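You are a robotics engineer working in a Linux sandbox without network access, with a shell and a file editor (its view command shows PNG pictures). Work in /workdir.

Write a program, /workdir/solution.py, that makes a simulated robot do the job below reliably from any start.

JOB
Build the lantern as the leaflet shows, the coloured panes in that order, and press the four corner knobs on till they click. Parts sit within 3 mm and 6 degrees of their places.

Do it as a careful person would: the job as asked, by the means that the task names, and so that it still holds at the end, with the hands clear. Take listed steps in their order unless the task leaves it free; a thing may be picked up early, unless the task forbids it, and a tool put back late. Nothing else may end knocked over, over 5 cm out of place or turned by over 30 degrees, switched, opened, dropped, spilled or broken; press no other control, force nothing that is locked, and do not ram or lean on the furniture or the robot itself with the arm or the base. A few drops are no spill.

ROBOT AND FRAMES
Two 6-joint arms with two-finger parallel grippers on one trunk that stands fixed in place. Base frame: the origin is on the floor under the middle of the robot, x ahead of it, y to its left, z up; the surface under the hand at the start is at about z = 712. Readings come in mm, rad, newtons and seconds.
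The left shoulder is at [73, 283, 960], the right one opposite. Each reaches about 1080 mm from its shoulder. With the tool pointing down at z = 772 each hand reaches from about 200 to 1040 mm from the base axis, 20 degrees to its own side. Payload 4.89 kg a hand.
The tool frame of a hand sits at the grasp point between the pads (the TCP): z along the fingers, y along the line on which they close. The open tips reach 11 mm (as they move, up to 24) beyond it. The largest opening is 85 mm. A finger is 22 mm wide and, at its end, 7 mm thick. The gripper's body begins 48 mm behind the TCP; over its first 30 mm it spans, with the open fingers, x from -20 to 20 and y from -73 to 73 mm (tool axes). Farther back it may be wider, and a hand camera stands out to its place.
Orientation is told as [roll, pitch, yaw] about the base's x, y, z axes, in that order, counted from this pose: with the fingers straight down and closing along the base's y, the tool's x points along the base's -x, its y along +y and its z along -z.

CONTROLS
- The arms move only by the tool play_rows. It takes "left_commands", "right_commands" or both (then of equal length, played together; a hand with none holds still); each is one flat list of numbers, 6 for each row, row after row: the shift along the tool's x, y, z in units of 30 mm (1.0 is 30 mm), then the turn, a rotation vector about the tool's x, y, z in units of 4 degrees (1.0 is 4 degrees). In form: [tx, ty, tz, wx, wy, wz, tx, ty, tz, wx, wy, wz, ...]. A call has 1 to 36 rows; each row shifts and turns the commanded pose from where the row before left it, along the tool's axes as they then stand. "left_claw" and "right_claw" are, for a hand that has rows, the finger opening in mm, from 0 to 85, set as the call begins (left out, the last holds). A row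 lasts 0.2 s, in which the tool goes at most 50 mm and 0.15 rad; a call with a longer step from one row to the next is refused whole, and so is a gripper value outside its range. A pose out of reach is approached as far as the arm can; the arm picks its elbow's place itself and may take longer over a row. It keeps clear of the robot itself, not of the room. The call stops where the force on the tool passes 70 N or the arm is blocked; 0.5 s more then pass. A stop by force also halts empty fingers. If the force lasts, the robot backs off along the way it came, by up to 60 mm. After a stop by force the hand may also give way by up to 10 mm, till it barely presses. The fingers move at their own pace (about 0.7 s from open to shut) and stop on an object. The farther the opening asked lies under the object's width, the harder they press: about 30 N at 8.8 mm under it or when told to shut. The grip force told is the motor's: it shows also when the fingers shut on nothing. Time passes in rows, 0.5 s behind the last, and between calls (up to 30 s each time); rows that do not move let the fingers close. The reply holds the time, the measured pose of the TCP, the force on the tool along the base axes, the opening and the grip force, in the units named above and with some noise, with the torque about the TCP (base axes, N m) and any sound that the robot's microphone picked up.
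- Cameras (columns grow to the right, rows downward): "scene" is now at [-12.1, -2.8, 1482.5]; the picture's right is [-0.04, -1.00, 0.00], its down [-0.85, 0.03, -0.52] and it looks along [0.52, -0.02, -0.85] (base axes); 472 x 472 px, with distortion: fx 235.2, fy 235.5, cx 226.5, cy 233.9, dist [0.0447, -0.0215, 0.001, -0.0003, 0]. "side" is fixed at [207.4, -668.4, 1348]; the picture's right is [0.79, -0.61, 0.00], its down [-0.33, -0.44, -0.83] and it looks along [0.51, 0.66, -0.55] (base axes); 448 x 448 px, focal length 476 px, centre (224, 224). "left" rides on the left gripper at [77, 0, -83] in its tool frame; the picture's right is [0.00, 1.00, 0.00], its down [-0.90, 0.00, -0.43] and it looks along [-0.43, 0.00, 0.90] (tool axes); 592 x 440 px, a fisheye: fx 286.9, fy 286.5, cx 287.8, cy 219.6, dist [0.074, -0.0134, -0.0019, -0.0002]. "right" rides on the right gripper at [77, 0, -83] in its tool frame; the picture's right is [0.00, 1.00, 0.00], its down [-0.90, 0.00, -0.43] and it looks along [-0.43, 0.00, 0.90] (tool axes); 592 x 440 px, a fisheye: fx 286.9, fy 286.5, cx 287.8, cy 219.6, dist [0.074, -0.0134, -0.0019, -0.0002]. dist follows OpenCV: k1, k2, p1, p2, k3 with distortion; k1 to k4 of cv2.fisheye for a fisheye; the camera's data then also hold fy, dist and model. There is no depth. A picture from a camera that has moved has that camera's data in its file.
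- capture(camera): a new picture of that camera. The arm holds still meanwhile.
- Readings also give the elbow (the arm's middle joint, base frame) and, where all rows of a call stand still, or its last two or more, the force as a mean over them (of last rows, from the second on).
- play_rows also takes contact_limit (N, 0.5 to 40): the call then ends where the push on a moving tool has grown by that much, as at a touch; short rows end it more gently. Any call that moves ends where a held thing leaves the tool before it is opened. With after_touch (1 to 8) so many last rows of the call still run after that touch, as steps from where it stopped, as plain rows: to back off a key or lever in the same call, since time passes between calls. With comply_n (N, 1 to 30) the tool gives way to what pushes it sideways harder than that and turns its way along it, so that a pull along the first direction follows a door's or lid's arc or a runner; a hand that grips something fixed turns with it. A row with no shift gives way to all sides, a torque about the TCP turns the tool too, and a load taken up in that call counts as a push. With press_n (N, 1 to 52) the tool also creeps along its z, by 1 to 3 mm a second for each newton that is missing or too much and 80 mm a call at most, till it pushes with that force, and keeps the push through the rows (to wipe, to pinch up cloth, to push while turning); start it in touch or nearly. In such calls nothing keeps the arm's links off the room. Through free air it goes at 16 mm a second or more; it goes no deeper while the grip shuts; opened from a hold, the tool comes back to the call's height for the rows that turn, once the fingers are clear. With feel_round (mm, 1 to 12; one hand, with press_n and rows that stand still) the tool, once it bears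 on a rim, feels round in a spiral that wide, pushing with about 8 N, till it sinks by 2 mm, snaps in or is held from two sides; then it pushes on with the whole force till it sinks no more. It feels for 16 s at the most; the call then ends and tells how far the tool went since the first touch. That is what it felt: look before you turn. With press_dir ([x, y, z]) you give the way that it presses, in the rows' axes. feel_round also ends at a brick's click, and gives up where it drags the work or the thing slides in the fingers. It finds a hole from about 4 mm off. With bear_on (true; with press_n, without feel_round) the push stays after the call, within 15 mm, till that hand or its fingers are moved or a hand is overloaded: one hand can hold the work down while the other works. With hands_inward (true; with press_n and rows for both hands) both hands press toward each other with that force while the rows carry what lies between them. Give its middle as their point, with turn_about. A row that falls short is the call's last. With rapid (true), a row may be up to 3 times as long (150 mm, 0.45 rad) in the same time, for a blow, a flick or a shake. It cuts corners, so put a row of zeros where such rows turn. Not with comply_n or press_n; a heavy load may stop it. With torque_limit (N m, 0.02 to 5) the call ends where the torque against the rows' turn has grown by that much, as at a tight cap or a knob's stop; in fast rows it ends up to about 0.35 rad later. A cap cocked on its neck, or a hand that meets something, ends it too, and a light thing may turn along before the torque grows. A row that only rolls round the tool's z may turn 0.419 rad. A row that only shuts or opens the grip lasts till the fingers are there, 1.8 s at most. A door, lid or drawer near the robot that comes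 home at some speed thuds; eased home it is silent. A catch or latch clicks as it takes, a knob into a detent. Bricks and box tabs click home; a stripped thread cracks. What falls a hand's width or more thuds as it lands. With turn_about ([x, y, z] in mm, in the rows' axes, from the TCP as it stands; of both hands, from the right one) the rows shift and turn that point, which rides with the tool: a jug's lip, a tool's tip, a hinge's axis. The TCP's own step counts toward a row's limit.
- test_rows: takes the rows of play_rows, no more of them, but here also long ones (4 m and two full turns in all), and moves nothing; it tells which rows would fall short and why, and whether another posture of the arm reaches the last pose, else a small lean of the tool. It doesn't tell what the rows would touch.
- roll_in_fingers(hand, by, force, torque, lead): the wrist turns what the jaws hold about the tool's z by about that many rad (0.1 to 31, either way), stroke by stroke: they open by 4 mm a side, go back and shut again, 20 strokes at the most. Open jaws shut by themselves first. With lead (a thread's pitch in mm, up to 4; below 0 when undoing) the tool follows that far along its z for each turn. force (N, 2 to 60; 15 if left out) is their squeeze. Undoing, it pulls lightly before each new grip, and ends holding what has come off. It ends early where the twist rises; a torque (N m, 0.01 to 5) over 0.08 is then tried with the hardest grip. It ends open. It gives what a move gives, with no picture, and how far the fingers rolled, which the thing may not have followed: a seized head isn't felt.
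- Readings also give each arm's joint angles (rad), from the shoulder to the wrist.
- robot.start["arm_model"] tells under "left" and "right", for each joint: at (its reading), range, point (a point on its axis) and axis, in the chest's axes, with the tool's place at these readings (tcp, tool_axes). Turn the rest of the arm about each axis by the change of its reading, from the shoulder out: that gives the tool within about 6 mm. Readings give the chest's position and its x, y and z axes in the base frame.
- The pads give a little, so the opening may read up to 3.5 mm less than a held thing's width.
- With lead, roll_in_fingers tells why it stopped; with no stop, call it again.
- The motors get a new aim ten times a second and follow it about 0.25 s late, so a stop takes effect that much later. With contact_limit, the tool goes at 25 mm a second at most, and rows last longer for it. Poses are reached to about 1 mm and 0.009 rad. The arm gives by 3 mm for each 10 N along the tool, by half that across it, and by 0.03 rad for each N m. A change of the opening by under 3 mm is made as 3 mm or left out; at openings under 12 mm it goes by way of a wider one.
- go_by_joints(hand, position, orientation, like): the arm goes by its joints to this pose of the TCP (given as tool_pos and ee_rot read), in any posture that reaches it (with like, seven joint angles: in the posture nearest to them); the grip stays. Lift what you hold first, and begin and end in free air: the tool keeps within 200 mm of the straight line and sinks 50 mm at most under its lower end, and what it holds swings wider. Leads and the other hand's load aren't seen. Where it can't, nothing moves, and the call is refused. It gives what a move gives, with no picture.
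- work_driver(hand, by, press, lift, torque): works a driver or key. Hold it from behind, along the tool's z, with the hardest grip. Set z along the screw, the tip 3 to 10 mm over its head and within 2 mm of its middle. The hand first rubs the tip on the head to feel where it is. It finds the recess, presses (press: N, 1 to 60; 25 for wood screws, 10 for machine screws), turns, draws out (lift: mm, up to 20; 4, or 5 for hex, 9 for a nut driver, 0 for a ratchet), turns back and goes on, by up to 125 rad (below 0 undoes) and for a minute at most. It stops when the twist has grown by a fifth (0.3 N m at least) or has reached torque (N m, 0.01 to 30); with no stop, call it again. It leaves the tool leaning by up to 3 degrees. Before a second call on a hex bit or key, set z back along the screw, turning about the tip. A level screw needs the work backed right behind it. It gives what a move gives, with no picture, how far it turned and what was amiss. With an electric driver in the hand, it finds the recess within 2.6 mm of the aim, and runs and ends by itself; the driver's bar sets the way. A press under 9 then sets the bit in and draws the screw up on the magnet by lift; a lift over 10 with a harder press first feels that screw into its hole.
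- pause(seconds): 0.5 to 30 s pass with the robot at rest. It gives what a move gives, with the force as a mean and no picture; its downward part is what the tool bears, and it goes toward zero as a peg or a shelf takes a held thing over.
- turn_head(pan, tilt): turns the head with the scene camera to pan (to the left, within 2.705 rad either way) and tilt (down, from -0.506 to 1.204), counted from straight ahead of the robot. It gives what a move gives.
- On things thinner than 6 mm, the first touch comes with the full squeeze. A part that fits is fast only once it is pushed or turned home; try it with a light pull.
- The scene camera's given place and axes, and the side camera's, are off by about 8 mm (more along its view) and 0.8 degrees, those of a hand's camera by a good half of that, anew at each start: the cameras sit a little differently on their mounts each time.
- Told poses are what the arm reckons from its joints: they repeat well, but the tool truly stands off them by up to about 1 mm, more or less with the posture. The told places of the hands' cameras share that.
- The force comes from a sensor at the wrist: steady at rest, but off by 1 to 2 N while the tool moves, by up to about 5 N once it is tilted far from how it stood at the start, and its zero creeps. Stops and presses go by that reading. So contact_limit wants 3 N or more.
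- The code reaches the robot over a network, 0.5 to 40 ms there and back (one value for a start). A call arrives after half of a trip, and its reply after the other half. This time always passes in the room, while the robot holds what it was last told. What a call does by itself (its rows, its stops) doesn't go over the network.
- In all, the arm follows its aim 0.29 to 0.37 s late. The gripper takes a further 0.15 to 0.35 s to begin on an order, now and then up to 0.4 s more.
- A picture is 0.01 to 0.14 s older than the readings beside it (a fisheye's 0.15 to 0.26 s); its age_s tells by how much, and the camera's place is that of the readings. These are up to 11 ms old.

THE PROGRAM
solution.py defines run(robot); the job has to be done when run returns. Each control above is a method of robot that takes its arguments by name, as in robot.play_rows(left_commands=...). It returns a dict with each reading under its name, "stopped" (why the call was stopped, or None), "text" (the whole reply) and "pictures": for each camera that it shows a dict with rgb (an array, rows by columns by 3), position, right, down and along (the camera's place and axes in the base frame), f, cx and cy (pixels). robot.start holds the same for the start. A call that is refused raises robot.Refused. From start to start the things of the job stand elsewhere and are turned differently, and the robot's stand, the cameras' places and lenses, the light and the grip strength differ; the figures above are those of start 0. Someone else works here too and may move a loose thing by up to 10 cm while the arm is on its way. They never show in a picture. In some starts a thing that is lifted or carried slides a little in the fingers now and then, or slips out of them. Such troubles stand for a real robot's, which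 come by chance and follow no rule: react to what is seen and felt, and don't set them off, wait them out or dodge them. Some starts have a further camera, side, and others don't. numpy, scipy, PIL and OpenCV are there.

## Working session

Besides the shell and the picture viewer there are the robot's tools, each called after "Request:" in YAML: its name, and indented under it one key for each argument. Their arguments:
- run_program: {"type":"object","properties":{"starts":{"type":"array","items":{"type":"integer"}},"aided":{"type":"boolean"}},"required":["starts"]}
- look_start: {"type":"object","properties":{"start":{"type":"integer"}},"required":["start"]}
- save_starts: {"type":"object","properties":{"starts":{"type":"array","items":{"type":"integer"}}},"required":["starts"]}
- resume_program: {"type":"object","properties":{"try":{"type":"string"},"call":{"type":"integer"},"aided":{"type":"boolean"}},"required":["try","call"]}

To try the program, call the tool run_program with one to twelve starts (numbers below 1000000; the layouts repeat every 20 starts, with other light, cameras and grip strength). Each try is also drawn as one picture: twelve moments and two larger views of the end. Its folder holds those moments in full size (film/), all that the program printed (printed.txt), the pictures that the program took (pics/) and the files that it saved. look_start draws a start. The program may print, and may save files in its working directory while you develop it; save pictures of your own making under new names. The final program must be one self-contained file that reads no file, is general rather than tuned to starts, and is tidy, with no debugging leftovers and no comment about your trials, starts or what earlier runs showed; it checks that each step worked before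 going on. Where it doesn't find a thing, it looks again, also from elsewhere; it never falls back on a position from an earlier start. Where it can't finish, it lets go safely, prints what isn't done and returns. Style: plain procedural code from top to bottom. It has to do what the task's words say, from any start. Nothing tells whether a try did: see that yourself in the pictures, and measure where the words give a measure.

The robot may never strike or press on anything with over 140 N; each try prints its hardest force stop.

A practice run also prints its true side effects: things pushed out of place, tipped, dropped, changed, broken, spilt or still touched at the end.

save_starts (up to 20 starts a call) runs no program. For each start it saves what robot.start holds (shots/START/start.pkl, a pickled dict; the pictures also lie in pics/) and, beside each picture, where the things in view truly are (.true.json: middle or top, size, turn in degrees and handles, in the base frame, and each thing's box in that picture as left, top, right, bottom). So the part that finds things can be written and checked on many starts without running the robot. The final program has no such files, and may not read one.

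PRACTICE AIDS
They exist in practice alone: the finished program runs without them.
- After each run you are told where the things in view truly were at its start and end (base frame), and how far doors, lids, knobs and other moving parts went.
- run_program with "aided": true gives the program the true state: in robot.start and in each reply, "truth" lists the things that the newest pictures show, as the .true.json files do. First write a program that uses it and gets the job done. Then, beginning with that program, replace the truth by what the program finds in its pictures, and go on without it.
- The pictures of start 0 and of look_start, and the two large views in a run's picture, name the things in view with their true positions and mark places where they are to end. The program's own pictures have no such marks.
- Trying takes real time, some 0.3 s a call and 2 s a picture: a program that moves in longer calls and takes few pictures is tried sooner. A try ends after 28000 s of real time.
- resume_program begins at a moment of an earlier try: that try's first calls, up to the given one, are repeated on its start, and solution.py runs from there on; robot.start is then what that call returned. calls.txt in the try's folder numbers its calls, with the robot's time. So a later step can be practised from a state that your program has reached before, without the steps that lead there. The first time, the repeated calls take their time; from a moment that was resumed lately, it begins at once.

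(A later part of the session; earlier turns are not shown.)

```bash
cd /workdir; cat src/10_head.py src/20_shapes.py src/30_camera.py
```

```text
"""Builds the lantern kit in the leaflet's order: posts, tea light, panes, top frame, knobs, roof.

Parts are found by colour in the hand cameras' pictures and measured by fitting their edges.
Each one is taken, measured again in the fingers together with its seat, eased in by touch and
checked. Lengths are in mm, angles in degrees, and poses are 4 x 4 matrices in the base frame.
"""
import itertools
from collections import namedtuple
from functools import lru_cache
from types import SimpleNamespace

import cv2
import numpy as np
from scipy.optimize import least_squares, linear_sum_assignment
from scipy.spatial import ConvexHull, cKDTree
from scipy.spatial.transform import Rotation

HANDS = ("left", "right")
TABLE_Z = 712.0
BOARD_Z = TABLE_Z + 6.0
TOOL_DOWN = np.diag([-1.0, 1.0, -1.0, 1.0])
ROW_UNITS = np.array([30.0] * 3 + [np.radians(4)] * 3)
WRIST_TO_TOOL, WRIST_OFFSET, WRIST_LINK = 242.0, 134.0, 100.0
WRIST_ROLL = 155.0              # usable turn of the last joint, either way
MAX_STRETCH = 795.0             # shoulder to wrist with the elbow still well bent
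MOUNT_SPREAD = np.r_[4.0, 4.0, 7.0, np.radians([1.0, 1.0, 1.0])]

world = SimpleNamespace()


class Unfinished(Exception):
    """A step that cannot be completed."""


# ---------------------------------------------------------------- poses

def pose(position=(0, 0, 0), yaw=0.0, pitch=0.0, roll=0.0):
    matrix = np.eye(4)
    matrix[:3, :3] = Rotation.from_euler("xyz", [roll, pitch, yaw], degrees=True).as_matrix()
    matrix[:3, 3] = position
    return matrix


def small_move(step):
    """The pose for a shift and a rotation vector in radians."""
    matrix = np.eye(4)
    matrix[:3, :3] = Rotation.from_rotvec(step[3:]).as_matrix()
    matrix[:3, 3] = step[:3]
    return matrix


def step_between(a, b):
    """Shift and rotation vector from pose a to pose b, in the axes of a."""
    change = inverse(a) @ b
    return np.r_[change[:3, 3], Rotation.from_matrix(change[:3, :3]).as_rotvec()]


def inverse(matrix):
    return np.linalg.inv(matrix)


def carry(matrix, points):
    return np.asarray(points, float) @ matrix[:3, :3].T + matrix[:3, 3]


def shifted(matrix, x=0.0, y=0.0, z=0.0):
    return pose((x, y, z)) @ matrix


def at_height(matrix, z):
    return shifted(matrix, z=z - matrix[2, 3])


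def unit(vectors):
    return vectors / (np.linalg.norm(vectors, axis=-1, keepdims=True) + 1e-12)


def wrap(angle, period=360.0):
    return (angle + period / 2) % period - period / 2


def yaw_of(matrix):
    return np.degrees(np.arctan2(-matrix[0, 1], matrix[1, 1]))


def tilt_of(matrix):
    return np.degrees(np.arccos(np.clip(matrix[2, 2], -1, 1)))


def apart(a, b):
    """Level distance between two poses."""
    return float(np.hypot(*(a[:2, 3] - b[:2, 3])))


def upright(matrix):
    return pose(matrix[:3, 3], yaw_of(matrix))


# ---------------------------------------------------------------- shapes of the parts
# A shape has sharp edges, turned surfaces (whose outline depends on the view) and convex solids.

def square(half, z, x=0.0, y=0.0):
    return [(x + a * half, y + b * half, z) for a, b in ((1, 1), (-1, 1), (-1, -1), (1, -1))]


def circle(radius, z, x=0.0, y=0.0, count=24):
    turn = np.arange(count) * 2 * np.pi / count
    return [(x + radius * np.cos(t), y + radius * np.sin(t), z) for t in turn]


def loop(points):
    return list(zip(points, points[1:] + points[:1]))


def block(xs, ys, zs):
    return list(itertools.product(xs, ys, zs))


def block_edges(corners):
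    return [(a, b) for a, b in itertools.combinations(corners, 2) if np.sum(np.not_equal(a, b)) == 1]


def turned_solid(profile, inset=0.0):
    return [p for radius, z in profile for p in circle(radius - inset, z, count=12)]


def solid(corners):
    corners = np.array(corners, float)
    return SimpleNamespace(corners=corners, planes=np.unique(ConvexHull(corners).equations.round(5), axis=0))


def turned_edges(profile, count=32):
    """The facet edges of a turned surface, each with the normals of the two facets that meet at it."""
    rings = np.array([circle(max(radius, 1e-3), z, count=count) for radius, z in [(0, profile[0][1]), *profile, (0, profile[-1][1])]])
    ahead = np.roll(rings, -1, axis=1)
    normals = unit(np.cross(ahead[1:] - rings[:-1], rings[1:] - ahead[:-1]))
    edges = []
    for i, j in itertools.product(range(1, len(rings) - 1), range(count)):
        edges.append((rings[i, j], ahead[i, j], normals[i - 1, j], normals[i, j]))
        if i < len(rings) - 2:
            edges.append((rings[i, j], rings[i + 1, j], normals[i, j - 1], normals[i, j]))
    return edges


def shape(sharp, solids, turned=()):
    """Samples the edges. One shows where just one of its two facets faces the eye: a sharp one always."""
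    anyway = np.array([0.3, 0.5, 0.8])
    edges = [(a, b, anyway, -anyway, 2.0) for a, b in np.array(sharp, float)]
    edges += [(*edge, 0.7) for profile in turned for edge in turned_edges(profile)]
    samples = []
    for a, b, one, other, spacing in edges:
        length = np.linalg.norm(b - a)
        trim = 1.0 if length > 8 else 0.0
        count = max(1, round((length - 2 * trim) / spacing))
        for along in trim + (np.arange(count) + 0.5) * (length - 2 * trim) / count:
            samples.append((a + (b - a) * along / length, (b - a) / length, one, other))
    samples = np.array(samples)
    return SimpleNamespace(points=samples[:, 0], tangents=samples[:, 1], facets=samples[:, 2:], solids=[solid(s) for s in solids])


BOARD = np.array([140.0, 380.0])    # half its size
CORNER = 47.5                   # mortises, pegs and holes lie this far from the lantern's axis in x and y
CORNERS = [(CORNER, CORNER), (-CORNER, CORNER), (-CORNER, -CORNER), (CORNER, -CORNER)]
BASE_HEIGHT = 16.0
TENON = 11.0
POST_HEIGHT = 92.0
PEG = [(4.5, 92.0), (4.5, 98.5), (2.9, 101.7), (2.9, 107.2), (2.3, 108.0)]
PANE_HEIGHT = 90.0
FRAME_HEIGHT = 9.0
PLUG = 6.0
KNOB = [(8.6, 0.0), (8.6, 6.5), (9.5, 10.5), (7.7, 16.3), (1.8, 20.0)]
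LIGHT = [(19.0, 0.0), (19.0, 18.0), (17.8, 19.0)]
FLAME = [(3.2, 19.0), (4.4, 25.0), (1.0, 36.0)]
HANDLE = [(8.0, 23.0), (8.0, 40.0), (10.0, 42.0), (10.0, 44.0), (8.5, 46.0)]


def board_shape():
    """Origin in the middle of the top face."""
    return shape(loop([(x * BOARD[0], y * BOARD[1], 0) for x, y, _ in square(1, 0)]), [])


def base_shape():
    """Origin in the middle of the top face."""
    body = block((-65, 65), (-65, 65), (-BASE_HEIGHT, 0))
    edges = loop(square(65, 0)) + loop(circle(20.5, 0))
    for x, y in CORNERS:
        edges += 2 * loop(square(5.3, 0, x, y))
    return shape(edges, [body])


def post_shape():
    """Origin on the axis at the shoulder above the tenon; the grooves face -x and -y."""
    section = [(9, 9), (-9, 9), (-9, 2.1), (-4, 2.1), (-4, -2.1), (-9, -2.1), (-9, -9),
               (-2.1, -9), (-2.1, -4), (2.1, -4), (2.1, -9), (9, -9)]
    edges = [((x, y, 0), (x, y, POST_HEIGHT)) for x, y in section if max(abs(x), abs(y)) == 9]
    edges += 2 * (loop([(x, y, POST_HEIGHT) for x, y in section]) + loop([(x, y, 0) for x, y in section]))
    solids = [block((-9, 9), (-9, 9), (0, POST_HEIGHT)), block((-5, 5), (-5, 5), (-TENON, 0)), turned_solid(PEG[:2], 0.2),
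              turned_solid(PEG[2:], 0.2)]
    return shape(edges, solids, [PEG])


def pane_shape():
    """Origin in the middle of the lower edge; x runs along that edge."""
    body = block((-42.5, 42.5), (-1.5, 1.5), (0, PANE_HEIGHT))
    edges = block_edges(body)
    ends = [(a, b) for a, b in edges if a[1] != b[1]]
    return shape(edges + 5 * ends, [body])


def frame_shape():
    """Origin in the middle of the lower face."""
    top = FRAME_HEIGHT
    edges = block_edges(block((-60, 60), (-60, 60), (0, top))) + loop(square(28, top)) + loop(square(28, 0))
    for x, y in CORNERS:
        edges += loop(circle(5, top, x, y))
    bars = [block((-60, 60), (28 * s, 60 * s), (0, top)) for s in (1, -1)]
    bars += [block((28 * s, 60 * s), (-60, 60), (0, top)) for s in (1, -1)]
    return shape(edges, bars)


def knob_shape():
    """Origin in the middle of the foot."""
    return shape([], [turned_solid(KNOB[:2], 0.2), turned_solid(KNOB[1:], 0.2)], [KNOB])


def light_shape():
    """Origin in the middle of the foot."""
    return shape([], [turned_solid(LIGHT, 0.2), turned_solid(FLAME, 0.2)], [LIGHT, FLAME, FLAME])


def roof_shape():
    """Origin in the middle under the eaves; the plug for the frame's window hangs below."""
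    eaves, ridge = square(33, 2), square(9, 23)
    edges = loop(eaves) + list(zip(eaves, ridge)) + loop(ridge)
    solids = [square(33, 0) + eaves + ridge, block((-27.5, 27.5), (-27.5, 27.5), (-PLUG, 0)),
              turned_solid(HANDLE[:2], 0.2), turned_solid(HANDLE[1:], 0.2)]
    return shape(edges, solids, [HANDLE])


def pads_shape():
    """The pale side faces of the wide open finger pads, in the tool frame."""
    faces = [block((11,), (44.3 * side, 49.55 * side), (-26.3, 8.3)) for side in (1, -1)]
    edges = [edge for face in faces for edge in block_edges(face)]
    return shape(edges + 4 * [(a, b) for a, b in edges if a[2] == b[2]], [])


SHAPES = {"board": board_shape(), "base": base_shape(), "post": post_shape(), "pane": pane_shape(), "frame": frame_shape(),
          "knob": knob_shape(), "light": light_shape(), "roof": roof_shape(), "pads": pads_shape()}


def new_part(name, place, hand=None):
    """A part lies at its pose in the base frame, or in the tool frame while a hand holds it."""
    return SimpleNamespace(name=name, kind=name.split()[-1], pose=place, hand=hand, built=False)


def fingertip(width):
    """How far the tips reach beyond the grasp point at an opening."""
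    return np.sqrt(57.15 ** 2 - (min(width, 85) / 2 - 5) ** 2) - 32.1


def gripper_solids(width):
    """Corner points of the pads, links and palm in the tool frame."""
    tip, inner = fingertip(width), width / 2
    pad = block((-11, 11), (inner, inner + 7), (tip,)) + block((-11, 11), (inner, inner + 13), (tip - 7, tip - 37))
    link = (block((-14, 14), (inner + 2.5, inner + 30), (tip - 44, tip - 54)) + block((-14, 14), (inner + 2.5, inner + 14), (tip - 36,))
            + block((-20, 20), (inner + 6, inner + 24), (tip - 48,)) + block((-20, 20), (6, 64 + width / 9), (-62, -82)))
    fingers = [np.array(piece) * (1, side, 1) for piece in (pad, link) for side in (1, -1)]
    return fingers + [np.array(block((-20, 20), (-40, 40), (-54, -90)))]


# ---------------------------------------------------------------- hand cameras

def camera_pose(picture):
    u, _, v = np.linalg.svd(np.array([picture["right"], picture["down"], picture["along"]]).T)
    matrix = pose(picture["position"])
    matrix[:3, :3] = u @ v
    return matrix


def make_view(hand, picture):
    return SimpleNamespace(
        hand=hand, rgb=picture["rgb"], image=picture["rgb"].astype(np.float32), flow=None, hues=None,
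        tool=camera_pose(picture) @ inverse(world.told_mount[hand]),
        focal=np.array([picture["f"], picture["fy"]]), centre=np.array([picture["cx"], picture["cy"]]),
        dist=picture["dist"], fingers=[solid(s) for s in gripper_solids(width_of(hand))])


def look(hand):
    return make_view(hand, world.robot.capture(camera=hand)["pictures"][hand])


def eye(view):
    return view.tool @ world.mount[view.hand]


def project(view, points):
    """Pixels of points given in the base frame."""
    local = carry(inverse(eye(view)), points)
    across = np.hypot(local[..., 0], local[..., 1]) + 1e-9
    angle = np.minimum(np.arctan2(across, local[..., 2]), 1.4)
    radius = angle * np.polyval([*view.dist[::-1], 1.0], angle * angle)
    return view.centre + view.focal * local[..., :2] * (radius / across)[..., None]


def in_picture(view, pixels, border=6):
    size = np.array(view.rgb.shape[1::-1])
    inside = np.all((pixels > border) & (pixels < size - 1 - border), axis=-1)
    return inside & (np.linalg.norm(pixels - view.centre, axis=-1) < 1.1 * view.focal[0] - border)


def sample(image, pixels, method=cv2.INTER_LINEAR):
    """Values of an image at a two-dimensional array of pixels."""
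    return cv2.remap(image, pixels.astype(np.float32), None, method, borderMode=cv2.BORDER_REPLICATE)


def hidden(points, origin, solids, place, margin):
    """Which points the solids, grown by a margin, hide from an origin."""
    back = inverse(place)
    origin = carry(back, origin)
    rays = carry(back, points) - origin
    covered = np.zeros(len(points), bool)
    for piece in solids:
        outside = piece.planes[:, :3] @ origin + piece.planes[:, 3] - margin
        rate = rays @ piece.planes[:, :3].T
        rate[np.abs(rate) < 1e-9] = 1e-9
        reach = -outside / rate
        enter = np.where(rate < 0, reach, 0).max(axis=1)
        leave = np.where(rate > 0, reach, 1).min(axis=1)
        covered |= enter < np.minimum(leave, 1)
    return covered


def place_in(view, part):
    return view.tool @ part.pose if part.hand else part.pose


def in_sight(view, points, part=None, others=()):
    """Which points are in the picture and not behind the fingers, the part itself or other parts."""
    origin = eye(view)[:3, 3]
    seen = in_picture(view, project(view, points))
    if part is None or part.kind != "pads":
        seen &= ~hidden(points, origin, view.fingers, view.tool, 0.8)
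    if part is not None:
        seen &= ~hidden(points, origin, SHAPES[part.kind].solids, place_in(view, part), -0.05)
    for other in others:
        if other is not part and other.hand in (None, view.hand):
            margin = -0.3 if part is not None and part.built and other.built else 1.0
            seen[seen] = ~hidden(points[seen], origin, SHAPES[other.kind].solids, place_in(view, other), margin)
    return seen


# ---------------------------------------------------------------- fitting shapes to edges

def outline(view, part, others):
    """Visible edge points of a part in its own frame, with their normals in the picture."""
    model, place = SHAPES[part.kind], place_in(view, part)
    origin = carry(inverse(place), eye(view)[:3, 3])
    shows = np.einsum("nfk,nk->nf", model.facets, origin - model.points).prod(axis=1) < 0
    points, tangents = model.points[shows], model.tangents[shows]
    seen = in_sight(view, carry(place, points), part, others)
    points, tangents = points[seen], tangents[seen]
    along = unit(project(view, carry(place, points + 0.1 * tangents)) - project(view, carry(place, points)))
    return points, along[:, ::-1] * (1, -1)


def nearest_edges(view, pixels, normals, span):
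    """Offset along the normal to the best edge within a span of pixels, and that edge's contrast."""
    steps = np.arange(-span - 1.5, span + 1.6, 0.5)
    line = pixels[:, None] + steps[None, :, None] * normals[:, None]
    aside = normals[:, None, ::-1] * (1, -1)
    profile = sum(sample(view.image, line + k * aside, cv2.INTER_CUBIC) for k in (-1, 0, 1)) / 3
    slope = np.linalg.norm(profile[:, 4:] + profile[:, 3:-1] - profile[:, 1:-3] - profile[:, :-4], axis=2) / 3
    before, here, after = slope[:, :-2], slope[:, 1:-1], slope[:, 2:]
    offsets = steps[3:-3] + 0.25 * (before - after) / np.minimum(before - 2 * here + after, -1e-6)
    merit = np.sqrt(here) * ((here >= before) & (here > after)) * np.exp(-(steps[3:-3] / span) ** 2)
    best = np.arange(len(pixels)), merit.argmax(axis=1)
    found = merit[best] > 0
    return np.where(found, offsets[best], 0), np.where(found, here[best], 0)


def crowded(pixels, normals):
    """Which edge points have a parallel edge so close that the two blur into one."""
    pairs = cKDTree(pixels).query_pairs(3.0, output_type="ndarray")
    a, b = pairs.T
    gap = np.abs(np.sum((pixels[a] - pixels[b]) * normals[a], axis=1))
    close = (np.abs(np.sum(normals[a] * normals[b], axis=1)) > 0.95) & (gap > 0.9) & (gap < 2.6)
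    return np.isin(np.arange(len(pixels)), pairs[close])


def edge_equations(view, part, others, span):
    """The part's edge points, how their offsets in the picture change as they move, the offsets and weights."""
    points, normals = outline(view, part, others)
    spots = carry(place_in(view, part), points)
    if len(spots) == 0:
        return spots, spots, np.zeros(0), np.zeros(0)
    pixels = project(view, spots)
    offsets, contrast = nearest_edges(view, pixels, normals, span)
    pulls = np.stack([np.sum((project(view, spots + 0.01 * axis) - pixels) * normals, axis=1) / 0.01 for axis in np.eye(3)], 1)
    weights = contrast ** 2 / (contrast ** 2 + 36) / (1 + (offsets / (0.25 * span)) ** 2) ** 2
    return spots, pulls, offsets, weights * np.where(crowded(pixels, normals), 0.15, 1.0)


def levers(frame, spots, pulls):
    local = pulls @ frame[:3, :3]
    return np.c_[local, np.cross(carry(inverse(frame), spots), local)]


def loose(parts, spread, expected=None, pivot=np.eye(4)):
    """A rigid group for fit(): its first part is expected at a pose, give or take a spread.

    The spread is in mm and degrees along the axes of the pivot, a frame that rides on that part.
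    """
    expected = parts[0].pose if expected is None else expected
    return SimpleNamespace(parts=parts, expected=expected @ pivot, pivot=pivot, spread=np.r_[spread[:3], np.radians(spread[3:])])


def move_together(parts, new_pose):
    change = new_pose @ inverse(parts[0].pose)
    for part in parts:
        part.pose = change @ part.pose


def fit(views, groups, others=(), spans=(5, 4, 3, 2, 2, 2), mount_too=False):
    """Moves groups of parts, and the camera on its mount if asked, until their edges lie on the pictures'."""
    hand = views[0].hand
    spreads = [group.spread for group in groups] + [MOUNT_SPREAD] * mount_too
    stiffness = np.concatenate(spreads) ** -2.0
    for span in spans:
        strain = [step_between(group.parts[0].pose @ group.pivot, group.expected) for group in groups]
        strain += [step_between(world.mount[hand], world.told_mount[hand])] * mount_too
        matrix, vector = np.diag(stiffness), stiffness * np.concatenate(strain)
        for view, (i, group) in itertools.product(views, enumerate(groups)):
            for part in group.parts:
                spots, pulls, offsets, weights = edge_equations(view, part, others, span)
                rows = np.zeros((len(spots), len(stiffness)))
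                rows[:, 6 * i:6 * i + 6] = levers(place_in(view, group.parts[0]) @ group.pivot, spots, pulls)
                if mount_too:
                    rows[:, -6:] = -levers(eye(view), spots, pulls)
                matrix += rows.T @ (rows * weights[:, None])
                vector += rows.T @ (offsets * weights)
        steps = np.linalg.solve(matrix, vector).reshape(-1, 6)
        for group, step in zip(groups, steps):
            move_together(group.parts, group.parts[0].pose @ group.pivot @ small_move(step) @ inverse(group.pivot))
        if mount_too:
            world.mount[hand] = world.mount[hand] @ small_move(steps[-1])


def edge_flow(view):
    """Per pixel the doubled angle of the colour gradient, as a vector that saturates with contrast."""
    if view.flow is None:
        smooth = cv2.GaussianBlur(view.image, (0, 0), 0.8)
        gx, gy = (cv2.Sobel(smooth, cv2.CV_32F, *order) / 8 for order in ((1, 0), (0, 1)))
        xx, xy, yy = (gx * gx).sum(2), (gx * gy).sum(2), (gy * gy).sum(2)
        view.flow = np.dstack([xx - yy, 2 * xy]) / (xx + yy + 36)[..., None]
    return view.flow


def edge_scores(views, part, moves, others=()):
    """How well the part's edges meet the pictures' (up to 1) after each of some moves in its own frame."""
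    total, count = np.zeros(len(moves)), 0
    for view in views:
        points, normals = outline(view, part, others)
        points, normals = points[::len(points) // 250 + 1], normals[::len(points) // 250 + 1]
        if len(points):
            places = place_in(view, part) @ np.array(moves)
            spots = points @ places[:, :3, :3].transpose(0, 2, 1) + places[:, None, :3, 3]
            doubled = np.c_[normals[:, 0] ** 2 - normals[:, 1] ** 2, 2 * normals[:, 0] * normals[:, 1]]
            total += np.sum(sample(edge_flow(view), project(view, spots)) * doubled, axis=(1, 2))
            count += len(points)
    return total / max(count, 20)


def match(views, part, others=()):
    return edge_scores(views, part, [np.eye(4)], others)[0]


def spread_of(reach, step):
    return step * np.arange(-round(reach / step), round(reach / step) + 1)


def shifts(xs=(0,), ys=(0,), zs=(0,)):
    moves = np.tile(np.eye(4), (len(xs) * len(ys) * len(zs), 1, 1))
    moves[:, :3, 3] = block(xs, ys, zs)
    return moves


def best_pose(views, part, starts, moves, others=()):
    """Puts the part at the start pose and move that suit the pictures best; returns the score."""
    results = []
    for start in starts:
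        part.pose = start
        scores = edge_scores(views, part, moves, others)
        results.append((scores.max(), start @ moves[scores.argmax()]))
    score, part.pose = max(results, key=lambda result: result[0])
    return score
```

```bash
cd /workdir; cat src/40_motion.py src/50_find.py
```

```text
# ---------------------------------------------------------------- moving the arms

def tool_of(hand):
    """The measured pose of a hand."""
    roll, pitch, yaw = np.degrees(world.reply[hand + "_ee_rot"])
    return pose(world.reply[hand + "_tool_pos"], yaw, pitch, roll) @ TOOL_DOWN


def width_of(hand):
    return world.reply[hand + "_width"]


def force_on(hand):
    return np.array(world.reply.get(hand + "_mean force", world.reply[hand + "_ft_force"]), float)


def bearing(hand, point):
    """The direction from a hand's shoulder to a point."""
    x, y = np.asarray(point)[:2] - world.shoulder[hand][:2]
    return np.degrees(np.arctan2(y, x))


def stretch(hand, tool):
    """The distance that upper arm and forearm must span for a pose; infinite if the wrist cannot turn so."""
    wrist = tool[:3, 3] - WRIST_TO_TOOL * tool[:3, 2] - world.shoulder[hand]
    side = 1 if hand == "left" else -1
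    heading = np.arctan2(wrist[1], wrist[0]) + side * np.arcsin(min(1, WRIST_OFFSET / np.hypot(*wrist[:2])))
    across = np.array([-np.sin(heading), np.cos(heading), 0])
    link = unit(np.cross(tool[:3, 2], across))
    roll = np.degrees(np.arccos(np.clip(-tool[:3, 0] @ link, -1, 1)))
    if roll > WRIST_ROLL or abs(across @ tool[:3, 2]) > 0.8:
        return np.inf
    return float(np.linalg.norm(wrist + side * WRIST_OFFSET * across - WRIST_LINK * link))


def path(start, goal, step):
    """Poses along a straight line. The hand turns by way of straight ahead, never round the back."""
    swing = yaw_of(goal) - yaw_of(start)
    lean = step_between(start, pose(yaw=-swing) @ goal)[3:]
    way = goal[:3, 3] - start[:3, 3]
    count = max(1, int(np.ceil(max(np.linalg.norm(way) / step, (abs(np.radians(swing)) + np.linalg.norm(lean)) / 0.13))))
    poses = []
    for share in np.linspace(0, 1, count + 1):
        poses.append(pose(yaw=share * swing) @ start @ small_move(np.r_[0, 0, 0, share * lean]))
        poses[-1][:3, 3] = start[:3, 3] + share * way
    return poses


def move(hand, goal, step=40.0, claw=None, rest=0, **options):
    """Moves a hand in a straight line; tells whether it got there without being stopped."""
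    poses = path(world.aim[hand], goal, step)
    rows = [step_between(a, b) / ROW_UNITS for a, b in zip(poses, poses[1:])] + [np.zeros(6)] * rest
    if claw is not None:
        options[hand + "_claw"] = float(claw)
    for chunk in np.array_split(np.array(rows), -(-len(rows) // 36)):
        world.reply = world.robot.play_rows(**{hand + "_commands": chunk.ravel().tolist()}, **options)
        world.sounds += world.reply.get("heard", "") + " "
        if world.reply["stopped"]:
            break
    tool = tool_of(hand)
    miss = step_between(goal, tool)
    turned_short = np.linalg.norm(miss[3:]) > np.radians(1.5)
    arrived = not world.reply["stopped"] and np.linalg.norm(miss[:3]) < 4 and not turned_short
    world.aim[hand] = (tool if turned_short else goal).copy()
    astray = np.abs(tool[:3, 3] - goal[:3, 3]) > 1.0
    world.aim[hand][:3, 3] = np.where(astray, tool[:3, 3], goal[:3, 3])
    return arrived


def set_claw(hand, opening, rest=3):
    move(hand, world.aim[hand], claw=opening, rest=rest)
    return width_of(hand)


# ---------------------------------------------------------------- finding the parts

# Ranges of log(red / green), log(blue / green) and log(green), all relative to the purple board.
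TINTS = {
    "board": ((-0.09, 0.08), (-0.13, 0.12), (-0.8, 0.7)),
    "base": ((0.15, 0.32), (-0.66, -0.33), (-0.6, 0.35)),
    "frame": ((0.12, 0.32), (-0.64, -0.30), (-0.6, 0.35)),
    "post": ((0.05, 0.28), (-0.85, -0.56), (-0.9, 1.0)),
    "knob": ((-0.08, 0.32), (-1.6, -0.74), (-0.9, 1.5)),
    "light": ((-0.22, -0.03), (-0.40, -0.14), (0.45, 2.0)),
    "roof": ((0.29, 0.70), (-1.3, -0.52), (-0.8, 1.5)),
    "red pane": ((0.62, 3.0), (-0.7, 0.3), (-1.8, 1.0)),
    "green pane": ((-3.0, -0.4), (-1.3, -0.45), (-0.8, 1.5)),
    "blue pane": ((-3.0, -0.2), (0.14, 2.0), (-1.2, 1.2)),
    "yellow pane": ((-0.05, 0.26), (-3.0, -1.05), (-0.2, 1.5)),
}

# foot: its origin's height above the board; heights and share: where and how surely its colour shows from above;
# size: its length; core: points inside it that have its colour.
Looks = namedtuple("Looks", "foot heights share size core")
LOOKS = {
    "base": Looks(16, (16,), 0.6, 130, block((-36, -26, 26, 36), (-36, -18, 0, 18, 36), (0,))),
    "frame": Looks(8, (17,), 0.5, 120, square(36, 9) + square(54, 9) + circle(40, 9, count=12)),
    "post": Looks(12, (22, 34, 50, 80), 0.8, 18, block((-5, 5), (-5, 5), (15, 30, 45, 60, 75, 88))),
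    "pane": Looks(0, (25, 75), 0.6, 85, block((-34, 34), (0,), (30, 55, 80)) + block(range(-39, 40, 6), (0,), (90,))),
    "roof": Looks(6, (14, 20), 0.5, 66, circle(26, 7, count=12) + circle(18, 14, count=12)),
    "light": Looks(0, (10, 17), 0.5, 38, circle(13, 17, count=12) + circle(10, 12, count=6)),
    "knob": Looks(0, (6, 12), 0.4, 17, circle(5, 11, count=8) + circle(3, 14, count=4)),
}
KIT = {"base": 1, "frame": 1, "blue pane": 1, "green pane": 1, "yellow pane": 1, "red pane": 1,
       "post": 4, "roof": 1, "light": 1, "knob": 4}
CELL = 2.0


def tint(view, name):
    """A mask of the pixels that have a part's colour."""
    if view.hues is None:
        logs = np.log(cv2.GaussianBlur(view.image, (0, 0), 0.9) + 4)
        red, green, blue = logs.transpose(2, 0, 1)
        purple = ((red + blue) / 2 - green > 0.1) & (np.abs(blue - red - 0.06) < 0.2) & (green > 3.5)
        if purple.sum() > 3000:
            world.board_colour[view.hand] = np.median(logs[purple], axis=0)
        red, green, blue = (logs - world.board_colour.get(view.hand, np.log([94, 82, 100]))).transpose(2, 0, 1)
        view.hues = np.dstack([red - green, blue - green, green])
    low, high = np.array(TINTS[name]).T
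    return np.all((view.hues > low) & (view.hues < high), axis=2).astype(np.float32)


def tint_share(views, part, others=()):
    """How much of what should be seen of a part has its colour."""
    hits = []
    for view in views:
        spots = carry(place_in(view, part), LOOKS[part.kind].core)
        spots = spots[in_sight(view, spots, None, [other for other in others if other is not part])]
        if len(spots):
            hits.extend(sample(tint(view, part.name), project(view, spots)[None])[0])
    return float(np.sum(hits)) / max(len(hits), 6)


def unobstructed(view):
    """A mask of the pixels that show neither the fingers nor what stands on the lantern's base."""
    mask = np.ones(view.rgb.shape[:2], np.float32)
    obstacles = [carry(view.tool, piece.corners) for piece in view.fingers]
    obstacles += [carry(part.pose, piece.corners) for part in built_parts()[1:] for piece in SHAPES[part.kind].solids]
    for corners in obstacles:
        cv2.fillConvexPoly(mask, cv2.convexHull(project(view, corners).astype(np.int32)), 0)
    return mask


def patches(views, name, heights, area, share=0.6):
    """Rectangles round the places above which the pictures show a colour, the largest first.

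    The area to search and each rectangle are a pose with the half sizes along its x and y.
    """
    place, half = area
    cells = np.stack(np.meshgrid(*(np.arange(-h, h, CELL) for h in half), [0.0], indexing="ij"), -1)[:, :, 0]
    grid = carry(at_height(place, BOARD_Z), cells)
    hits, seen = 0.0, 0.0
    for view in views:
        mask, free = tint(view, name), unobstructed(view)
        for height in heights:
            spots = grid + (0, 0, height)
            pixels = project(view, spots)
            weight = sample(free, pixels) * in_picture(view, pixels) * unit(eye(view)[:3, 3] - spots)[..., 2] ** 3
            hits, seen = hits + weight * sample(mask, pixels), seen + weight
    blobs = (cv2.blur(hits / (seen + 0.01 * len(heights)), (3, 3)) > share).astype(np.uint8)
    blobs = cv2.morphologyEx(blobs, cv2.MORPH_CLOSE, np.ones((3, 3), np.uint8))
    found = []
    for contour in sorted(cv2.findContours(blobs, cv2.RETR_EXTERNAL, cv2.CHAIN_APPROX_SIMPLE)[0], key=cv2.contourArea, reverse=True):
        corners = cv2.boxPoints(cv2.minAreaRect(contour))[:, ::-1] * CELL - half
        short, long = sorted((corners[1] - corners[0], corners[2] - corners[1]), key=np.linalg.norm)
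        middle = place @ pose((*corners.mean(axis=0), 0), np.degrees(np.arctan2(long[1], long[0])))
        found.append((at_height(middle, BOARD_Z), (np.linalg.norm([long, short], axis=1) + CELL) / 2))
    return found


def turn_to_grooves(views, post):
    """Turns a post's pose by quarter turns until its grooves lie where the pictures show dark stripes."""
    faces = [post.pose @ pose(yaw=quarter) for quarter in (0, 90, 180, 270)]
    striped = []
    for face in faces:
        marks = []
        for view in views:
            spots = carry(face, block((-9.1,), (-5.5, 0, 5.5), range(8, 90, 6)))
            seen = in_sight(view, spots, post, world.parts).reshape(3, -1).all(axis=0)
            left, middle, right = np.log(sample(view.image, project(view, spots)[None]).sum(axis=2) + 12).reshape(3, -1)
            breadth = np.linalg.norm(np.subtract(*project(view, carry(face, [(-9, -9, 50), (-9, 9, 50)]))))
            if seen.sum() > 3 and breadth > 6:
                marks.append(min(breadth / 12, 1) * np.clip(np.median((np.minimum(left, right) - middle)[seen]) - 0.05, -0.08, 0.12))
        striped.append(sum(marks))
    post.pose = faces[int(np.argmax(striped + np.roll(striped, -1)))]
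    note('grooves', np.round(striped, 2))


def evidence(views, part):
    """How surely the pictures show a part at its pose, from edges and colour; about 0.3 and up is there."""
    return match(views, part, world.parts) * min(1.0, tint_share(views, part, world.parts) / 0.45)


def ground_under(part):
    """The height of the board or the table that a part stands on; None where it may lean on the board's edge."""
    inside = np.min(BOARD - np.abs(carry(inverse(world.board), part.pose[:3, 3])[:2]))
    on, off = {"knob": (-3, -3), "light": (6, -24), "roof": (8, -45)}.get(part.kind, (-np.inf, -np.inf))
    return BOARD_Z if inside > on else TABLE_Z if inside <= off else None


def home_in(views, part, reach):
    """Finds a part that lies within some reach of its pose; returns the evidence."""
    start, step = part.pose, max(1.5, reach / 9)
    lifts = (-6, -3, 0) if part.kind in ("knob", "light", "roof") else (0,)
    turns = range(0, 90, 6) if part.kind == "roof" else (0,)
    best_pose(views, part, [start @ pose(yaw=turn) for turn in turns],
              shifts(spread_of(reach, step), spread_of(reach, step), lifts), world.parts)
    tilt = {"light": 12, "roof": 8, "knob": 3, "pane": 2}.get(part.kind, 1)
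    fit(views, [loose([part], (5, 5, 2, tilt, tilt, 5))], world.parts)
    ground = ground_under(part)
    if ground and part.kind != "base" and tilt_of(part.pose) < 8:
        level = at_height(upright(part.pose), ground + LOOKS[part.kind].foot)
        tilt = {"roof": 4, "pane": 2}.get(part.kind, 0.5)
        fit(views, [loose([part], (5, 5, 0.3, tilt, tilt, 5), level)], world.parts, spans=(3, 2, 2))
    return evidence(views, part)


def covered(point, solids, place):
    """Whether a point lies in, right beside or under some solids."""
    return hidden(point[None], point + (0, 0, 300), solids, place, 3)[0]


def find(views, name, area):
    """Adds to the known parts those of a name that are still missing and that the pictures show."""
    kind = name.split()[-1]
    foot, heights, share, size, core = LOOKS[kind]
    found = []
    for place, half in [patch for patch in patches(views, name, heights, area, share) if 0.3 < 2 * patch[1][0] / size < 3.2][:12]:
        yaw = yaw_of(place) if kind == "pane" else wrap(yaw_of(place if kind in ("base", "frame") else area[0]), 90)
        part = new_part(name, pose(place[:3, 3] + (0, 0, foot), yaw))
        near = [view for view in views if in_sight(view, carry(part.pose, core)).mean() > 0.4]
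        near = sorted(near, key=lambda view: np.linalg.norm(eye(view)[:3, 3] - part.pose[:3, 3]))[:3]
        if near:
            score = home_in(near, part, min(8 + abs(half[0] - size / 2), 26))
            on_holder = kind == "knob" and covered(part.pose[:3, 3], [solid(corners) for corners in world.holders], np.eye(4))
            found.append((score - 0.25 * on_holder, part))
    for score, part in sorted(found, key=lambda item: -item[0]):
        middle = carry(part.pose, np.mean(core, axis=0))
        taken = any(covered(middle, SHAPES[other.kind].solids, other.pose)
                    for other in world.parts if other.kind != "base" and not other.hand)
        if score > 0.27 and not taken and len(parts_named(name)) < KIT[name]:
            note('found', name, round(score, 2), P(part.pose))
            world.parts.append(part)


def parts_named(name):
    return [part for part in world.parts if part.name == name]


def built_parts():
    return [part for part in world.parts if part.built]
```

```bash
cd /workdir; cat src/55_plan.py src/60_survey.py
```

```text
# ---------------------------------------------------------------- choosing hand, grasp and way

# centre: the point between the pads; depth: how far the tips may reach below it; width and opening of the jaws;
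# turns about the part's z and pitches about the closing line that it may be taken at.
Grip = namedtuple("Grip", "centre depths width opening turns pitches")
QUARTERS, ALL_ROUND = range(0, 360, 90), range(0, 360, 15)
GRIPS = {
    "post": Grip((0, 0, 76), (20,), 18.0, 38, QUARTERS, (0, 10, -10, 20, -20)),
    "pane": Grip((0, 0, 72), (18,), 3.0, 24, (0, 180), (0, 10, -10)),
    "frame": Grip((0, 44, 4.5), (10, 3.5), 32.0, 54, QUARTERS, (0,)),
    "light": Grip((0, 0, 12), (6,), 38.0, 54, ALL_ROUND, (0, 12, -12, 24, -24)),
    "knob": Grip((0, 0, 10.5), (8.5, 6), 19.0, 32, ALL_ROUND, (0, 12, -12, 24, -24, 34, -34)),
    "roof": Grip((0, 0, 43), (18.5,), 20.0, 44, ALL_ROUND, (0,)),
}
MAP_CORNER, MAP_CELLS = np.array([200.0, -850.0]), (500, 850)
TRAVEL_FLOOR = TABLE_Z + 75     # nothing travels level lower than this


def surface_points(corners, spacing=6.0):
    corners = np.array(corners, float)
    points = []
    for a, b, c in corners[ConvexHull(corners).simplices]:
        count = int(np.ceil(max(np.linalg.norm([a - b, b - c, c - a], axis=1)) / spacing))
        points += [a + ((b - a) * i + (c - a) * j) / count for i in range(count + 1) for j in range(count + 1 - i)]
    points = np.array(points)
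    return points[np.unique(np.round(points / (0.7 * spacing)), axis=0, return_index=True)[1]].tolist() + corners.tolist()


@lru_cache(maxsize=None)
def hand_points(*widths):
    """Points all over the hand at some openings, in the tool frame."""
    housing = [turned_solid([(41, -88), (41, -230)]), block((20, 99), (-17, 17), (-78, -122)),
               block((-58, -20), (-19, 19), (-78, -122)), block((-20, 20), (-40, 40), (-47, -60))]
    pieces = housing + [piece for width in widths for piece in gripper_solids(width)]
    return np.array([point for piece in pieces for point in surface_points(piece)])


@lru_cache(maxsize=None)
def part_points(kind):
    return np.array([point for piece in SHAPES[kind].solids for point in surface_points(piece.corners)])


def holder_of(part):
    """The stand, rails or stops that a part of the kit rests in at first."""
    place = at_height(upright(part.pose), BOARD_Z)
    if part.kind == "frame":
        place = pose(place[:3, 3], yaw_of(the("base").pose))
        return [carry(place, block((-62, 62), (26 * side, 34 * side), (0, 7.5))) for side in (1, -1)]
    if part.kind == "base":
        return [carry(place, block((48 * x, 72 * x), (48 * y, 72 * y), (0, 12))) for x, y, _ in square(1, 0)]
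    sizes = {"post": (13, 13, 12), "pane": (36, 10, 19)}
    if part.kind not in sizes:
        return []
    x, y, z = sizes[part.kind]
    return [carry(place, block((-x, x), (-y, y), (0, z)))]


def the(name):
    return parts_named(name)[0]


def height_maps(without=None):
    """The heights of all that stands on the table, widened by a small and by a comfortable margin."""
    things = [carry(world.board, square(1, 0) * np.r_[BOARD, 0])] + world.holders
    things += [carry(part.pose, piece.corners) for part in world.parts if part is not without and not part.hand
               for piece in SHAPES[part.kind].solids]
    heights = np.full(MAP_CELLS, TABLE_Z, np.float32)
    for corners in sorted(things, key=lambda corners: corners[:, 2].max()):
        hull = cv2.convexHull(np.round((corners[:, :2] - MAP_CORNER)[:, ::-1] / CELL * 16).astype(np.int32))
        cv2.fillConvexPoly(heights, hull, float(corners[:, 2].max()), shift=4)
    cells = np.dstack([*np.indices(MAP_CELLS) * CELL + MAP_CORNER[:, None, None], np.zeros(MAP_CELLS)])
    behind, aside, _ = carry(inverse(upright(the("base").pose)), cells).transpose(2, 0, 1)
    leaflet = np.where((behind > 100) & (np.abs(aside) < 214), np.minimum(TABLE_Z + 22 + 1.7 * (behind - 100), 990), 0)
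    backing = np.where((behind > 125) & (np.abs(aside) < 240), np.minimum(TABLE_Z + 10 + 1.7 * (behind - 125), 990), 0)
    wall = np.where(behind > 270, 1400, 0)
    heights = np.maximum.reduce([heights, leaflet, backing, wall]).astype(np.float32)
    return [cv2.dilate(heights, cv2.getStructuringElement(cv2.MORPH_ELLIPSE, (size, size))) for size in (3, 9)]


def headroom(heights, points):
    cells = np.clip(np.round((points[:, :2] - MAP_CORNER) / CELL).astype(int), 0, np.array(MAP_CELLS) - 1)
    return float(np.min(points[:, 2] - heights[cells[:, 0], cells[:, 1]]))


def effort(hand, tool, points, maps, rise):
    """How awkward a pose is for a hand that comes to it from above; infinite if it cannot be taken."""
    reach = stretch(hand, tool)
    if reach > MAX_STRETCH or stretch(hand, shifted(tool, z=rise)) > MAX_STRETCH + 8 or abs(yaw_of(tool)) > 150:
        return np.inf
    tight, roomy = (headroom(heights, carry(tool, points)) for heights in maps)
    if tight < 0.3:
        return np.inf
    return (0.15 * max(0, reach - 750) + 0.2 * tilt_of(tool @ TOOL_DOWN) + 4 * (roomy < 0.3)
            + 0.015 * abs(yaw_of(tool) - bearing(hand, tool[:3, 3])))


def grasps_of(kind):
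    """Each way to take a part: its drawback, and the pad centre and the tool as poses in the part's frame."""
    grip = GRIPS[kind]
    for turn, pitch, depth in itertools.product(grip.turns, grip.pitches, grip.depths):
        centre = pose(yaw=turn) @ pose(grip.centre, pitch=pitch) @ TOOL_DOWN
        aside = np.clip(pitch / 5, -6, 6) if kind in ("knob", "light") else 0
        beyond = min(depth, (depth - (11 - abs(aside)) * np.sin(np.radians(abs(pitch)))) / np.cos(np.radians(pitch)))
        yield grip.depths[0] - depth, centre, centre @ pose((aside, 0, beyond - fingertip(grip.width)))


def resting(part):
    """A part's pose between the fingers, which right it where it only leans a little."""
    return upright(part.pose) if tilt_of(part.pose) < 4.5 else part.pose


def plan(part, goals, hands=HANDS):
    """The easiest hand, grasp and goal for bringing a part to one of some goals, or None."""
    maps, grip = height_maps(part), GRIPS[part.kind]
    points = hand_points(grip.width, grip.opening)
    rise = 135 if part.kind in ("post", "pane", "light", "frame") else 50
    options = [(drawback + effort(hand, resting(part) @ tool, points, maps, 130), hand, centre, tool)
               for drawback, centre, tool in grasps_of(part.kind) for hand in hands]
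    best = SimpleNamespace(cost=np.inf)
    for cost, hand, centre, tool in sorted(options, key=lambda option: option[0]):
        for index, goal in enumerate(goals if cost < best.cost else ()):
            total = cost + effort(hand, goal @ tool, points, maps, rise)
            if total < best.cost:
                best = SimpleNamespace(cost=total, hand=hand, centre=centre, tool=tool, goal=index)
    return best if best.cost < np.inf else None


def held_by(hand):
    return next((part for part in world.parts if part.hand == hand), None)


def travel(hand, goal, claw=None):
    """Goes straight up, across above everything in the way, and straight down to a pose."""
    start, load = world.aim[hand], held_by(hand)
    points = hand_points(round(width_of(hand)), round(width_of(hand) if claw is None else claw))
    if load:
        points = np.vstack([points, carry(load.pose, part_points(load.kind))])
    heights = np.maximum(height_maps()[1] + 12, TRAVEL_FLOOR)
    level = max(start[2, 3], goal[2, 3])
    level -= min(0, *(headroom(heights, carry(tool, points)) for tool in path(at_height(start, level), at_height(goal, level), 8)))
    if level > start[2, 3] + 1 and not move(hand, at_height(start, level), 25):
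        return False
    if level < goal[2, 3] + 1:
        return move(hand, goal, claw=claw, rest=1)
    return move(hand, at_height(goal, level), claw=claw) and move(hand, goal, 25, rest=1)


def park(hand):
    place = pose((450, 500 if hand == "left" else -500, 1000)) @ TOOL_DOWN
    if apart(world.aim[hand], place) > 5:
        travel(hand, place)


def call_up(hand):
    """Makes room for a hand."""
    park("right" if hand == "left" else "left")


def viewpoint(hand, target, yaw, height, lean=0.0, towards=0.0, ahead=20.0):
    """A tool pose at a height from which the camera sees a target, `ahead` degrees off the fingers' line."""
    tool = pose(yaw=towards, pitch=-lean) @ pose(yaw=yaw - towards) @ TOOL_DOWN
    camera = carry(tool, world.mount[hand][:3, 3])
    ray = tool[:3, :3] @ (-np.sin(np.radians(ahead)), 0, np.cos(np.radians(ahead)))
    tool[:3, 3] = target - camera + ray * (height + camera[2] - target[2]) / ray[2]
    return tool


def look_at(hand, target, yaw, height, lean=0.0, towards=None, ahead=20.0, claw=85):
    """A picture of a target, with the hand leaning outwards as far as its reach needs; None if it cannot."""
    towards = bearing(hand, target) if towards is None else towards
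    for more in (0, 8, 16, 24, 32):
        tool = viewpoint(hand, target, yaw, height, lean + more, towards, ahead)
        if stretch(hand, tool) < MAX_STRETCH:
            call_up(hand)
            return look(hand) if travel(hand, tool, claw) else None
    return None


# ---------------------------------------------------------------- getting to know the table

OVERVIEWS = ((20, 1000, 0), (-30, 975, 55), (110, 975, 0), (40, 975, -45))


def begin(robot):
    world.robot, world.reply, world.parts, world.holders, world.sounds = robot, robot.start, [], [], ""
    world.aim, world.shoulder, world.told_mount, world.mount, world.board_colour = {}, {}, {}, {}, {}
    for hand in HANDS:
        world.aim[hand] = tool_of(hand)
        world.shoulder[hand] = np.add(robot.start["chest position"], robot.start["arm_model"][hand]["point"][0])
        world.told_mount[hand] = inverse(tool_of(hand)) @ camera_pose(robot.start["pictures"][hand])
        world.mount[hand] = world.told_mount[hand]


def find_board(views):
    """Finds the board that the kit is laid out on; tells whether the pictures show it."""
    found = patches(views, "board", (0,), (pose((650, 0, 0)), np.array([400, 750])))
    if not found or found[0][1][0] < 250 or found[0][1][1] < 80:
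        return False
    world.board = pose(found[0][0][:3, 3], wrap(yaw_of(found[0][0]) + 90, 180))
    return True


def measure_board(views):
    board = new_part("board", world.board)
    best_pose(views, board, [board.pose], shifts(spread_of(12, 2), spread_of(12, 2)))
    fit(views, [loose([board], (5, 5, 0.1, 0.01, 0.01, 1))], spans=(4, 3, 2, 2))
    note('board', P(world.board), P(board.pose), match(views, board))
    world.board = board.pose


def work_area():
    """The board and a wide margin round it, short of the leaflet behind."""
    return world.board @ pose((-60, 0, 0)), BOARD + (100, 160)


def overview(back=20.0, height=1000.0, swing=0.0):
    """Pictures of the whole board from high up, two by each hand."""
    views = []
    for hand, aside in (("left", 150), ("right", -260), ("left", 350), ("right", -50)):
        place = pose(world.board[:3, 3] + (-back, aside, 0), swing if hand == "left" else -swing) @ TOOL_DOWN
        if move(hand, at_height(place, height), claw=85, rest=1):
            views.append(look(hand))
    return views


def calibrate(hand, far_views):
    """Finds how the camera really sits on the hand, from pictures of the base at different attitudes."""
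    base = the("base")
    ahead = bearing(hand, base.pose[:3, 3])
    stances = ((0, 0, ahead), (ahead + 70, 12, ahead), (ahead, 22, ahead + 60), (ahead, 22, ahead - 60), (ahead - 70, 12, ahead))
    views = [look_at(hand, base.pose[:3, 3], yaw, 875, lean, towards, 22) for yaw, lean, towards in stances]
    views, seen = [view for view in views if view], []
    for view in views:
        guess = new_part("base", base.pose)
        best_pose([view], guess, [base.pose], shifts(spread_of(20, 2), spread_of(20, 2), spread_of(16, 4)))
        fit([view], [loose([guess], (10, 10, 10, 2, 2, 3))])
        if match([view], guess) > 0.5:
            seen.append((view, inverse(eye(view)) @ guess.pose))
    if len(seen) < 3:
        raise Unfinished(f"the {hand} camera could not be calibrated on the base")

    def disagreement(steps):
        place, mount = base.pose @ small_move(steps[:6]), world.told_mount[hand] @ small_move(steps[6:])
        gaps = [step_between(place, view.tool @ mount @ relative) * (1, 1, 1, 60, 60, 60) for view, relative in seen]
        return np.concatenate([*gaps, 0.3 * steps[6:] / MOUNT_SPREAD])

    steps = least_squares(disagreement, np.zeros(12), loss="soft_l1").x
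    base.pose, world.mount[hand] = base.pose @ small_move(steps[:6]), world.told_mount[hand] @ small_move(steps[6:])
    views = [view for view, _ in seen] + [view for view in far_views if view.hand == hand]
    level = at_height(upright(base.pose), BOARD_Z + BASE_HEIGHT)
    groups = [loose([base], (5, 5, 1, 0.2, 0.2, 2), level), loose([new_part("pads", np.eye(4), hand)], [1e-3] * 6)]
    fit(views, groups, spans=(5, 5, 4, 3, 2, 2), mount_too=True)
    note('calibrated', hand, len(seen), D(world.told_mount[hand], world.mount[hand]), P(base.pose))
    return views[:1]


def survey():
    """Finds the board, calibrates both cameras on the base and finds the parts."""
    views = [make_view(hand, world.robot.start["pictures"][hand]) for hand in HANDS]
    for x in (None, 550, 700):
        for hand, y in (("left", 200), ("right", -300)) if x else ():
            move(hand, pose((x, y, 1050)) @ TOOL_DOWN, rest=1)
            views.append(look(hand))
        if find_board(views):
            break
    else:
        raise Unfinished("the board is not in sight")
    for stance in OVERVIEWS:
        views += overview(*stance)
        find_board(views)
        find(views, "base", work_area())
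        if parts_named("base"):
            break
    else:
        raise Unfinished("the lantern's base is not in sight")
    the("base").built = True
    for hand in HANDS[::-1]:
        views += calibrate(hand, views)
    find_board(views)
    measure_board(views)
    world.holders = holder_of(the("base"))
    for name in KIT:
        add_missing(name, views)
    for name in KIT:
        search(name)


def add_missing(name, views):
    known = len(world.parts)
    if len(parts_named(name)) < KIT[name]:
        find(views, name, (world.board, BOARD - 8) if name == "post" else work_area())
    world.holders += [piece for part in world.parts[known:] for piece in holder_of(part)]


def search(name):
    """Looks over the table, from ever different places, until all parts of a name are known."""
    for stance in OVERVIEWS:
        if len(parts_named(name)) < KIT[name]:
            for hand in HANDS:
                park(hand)
            views = overview(*stance)
            for other in KIT:
                add_missing(other, views)
```

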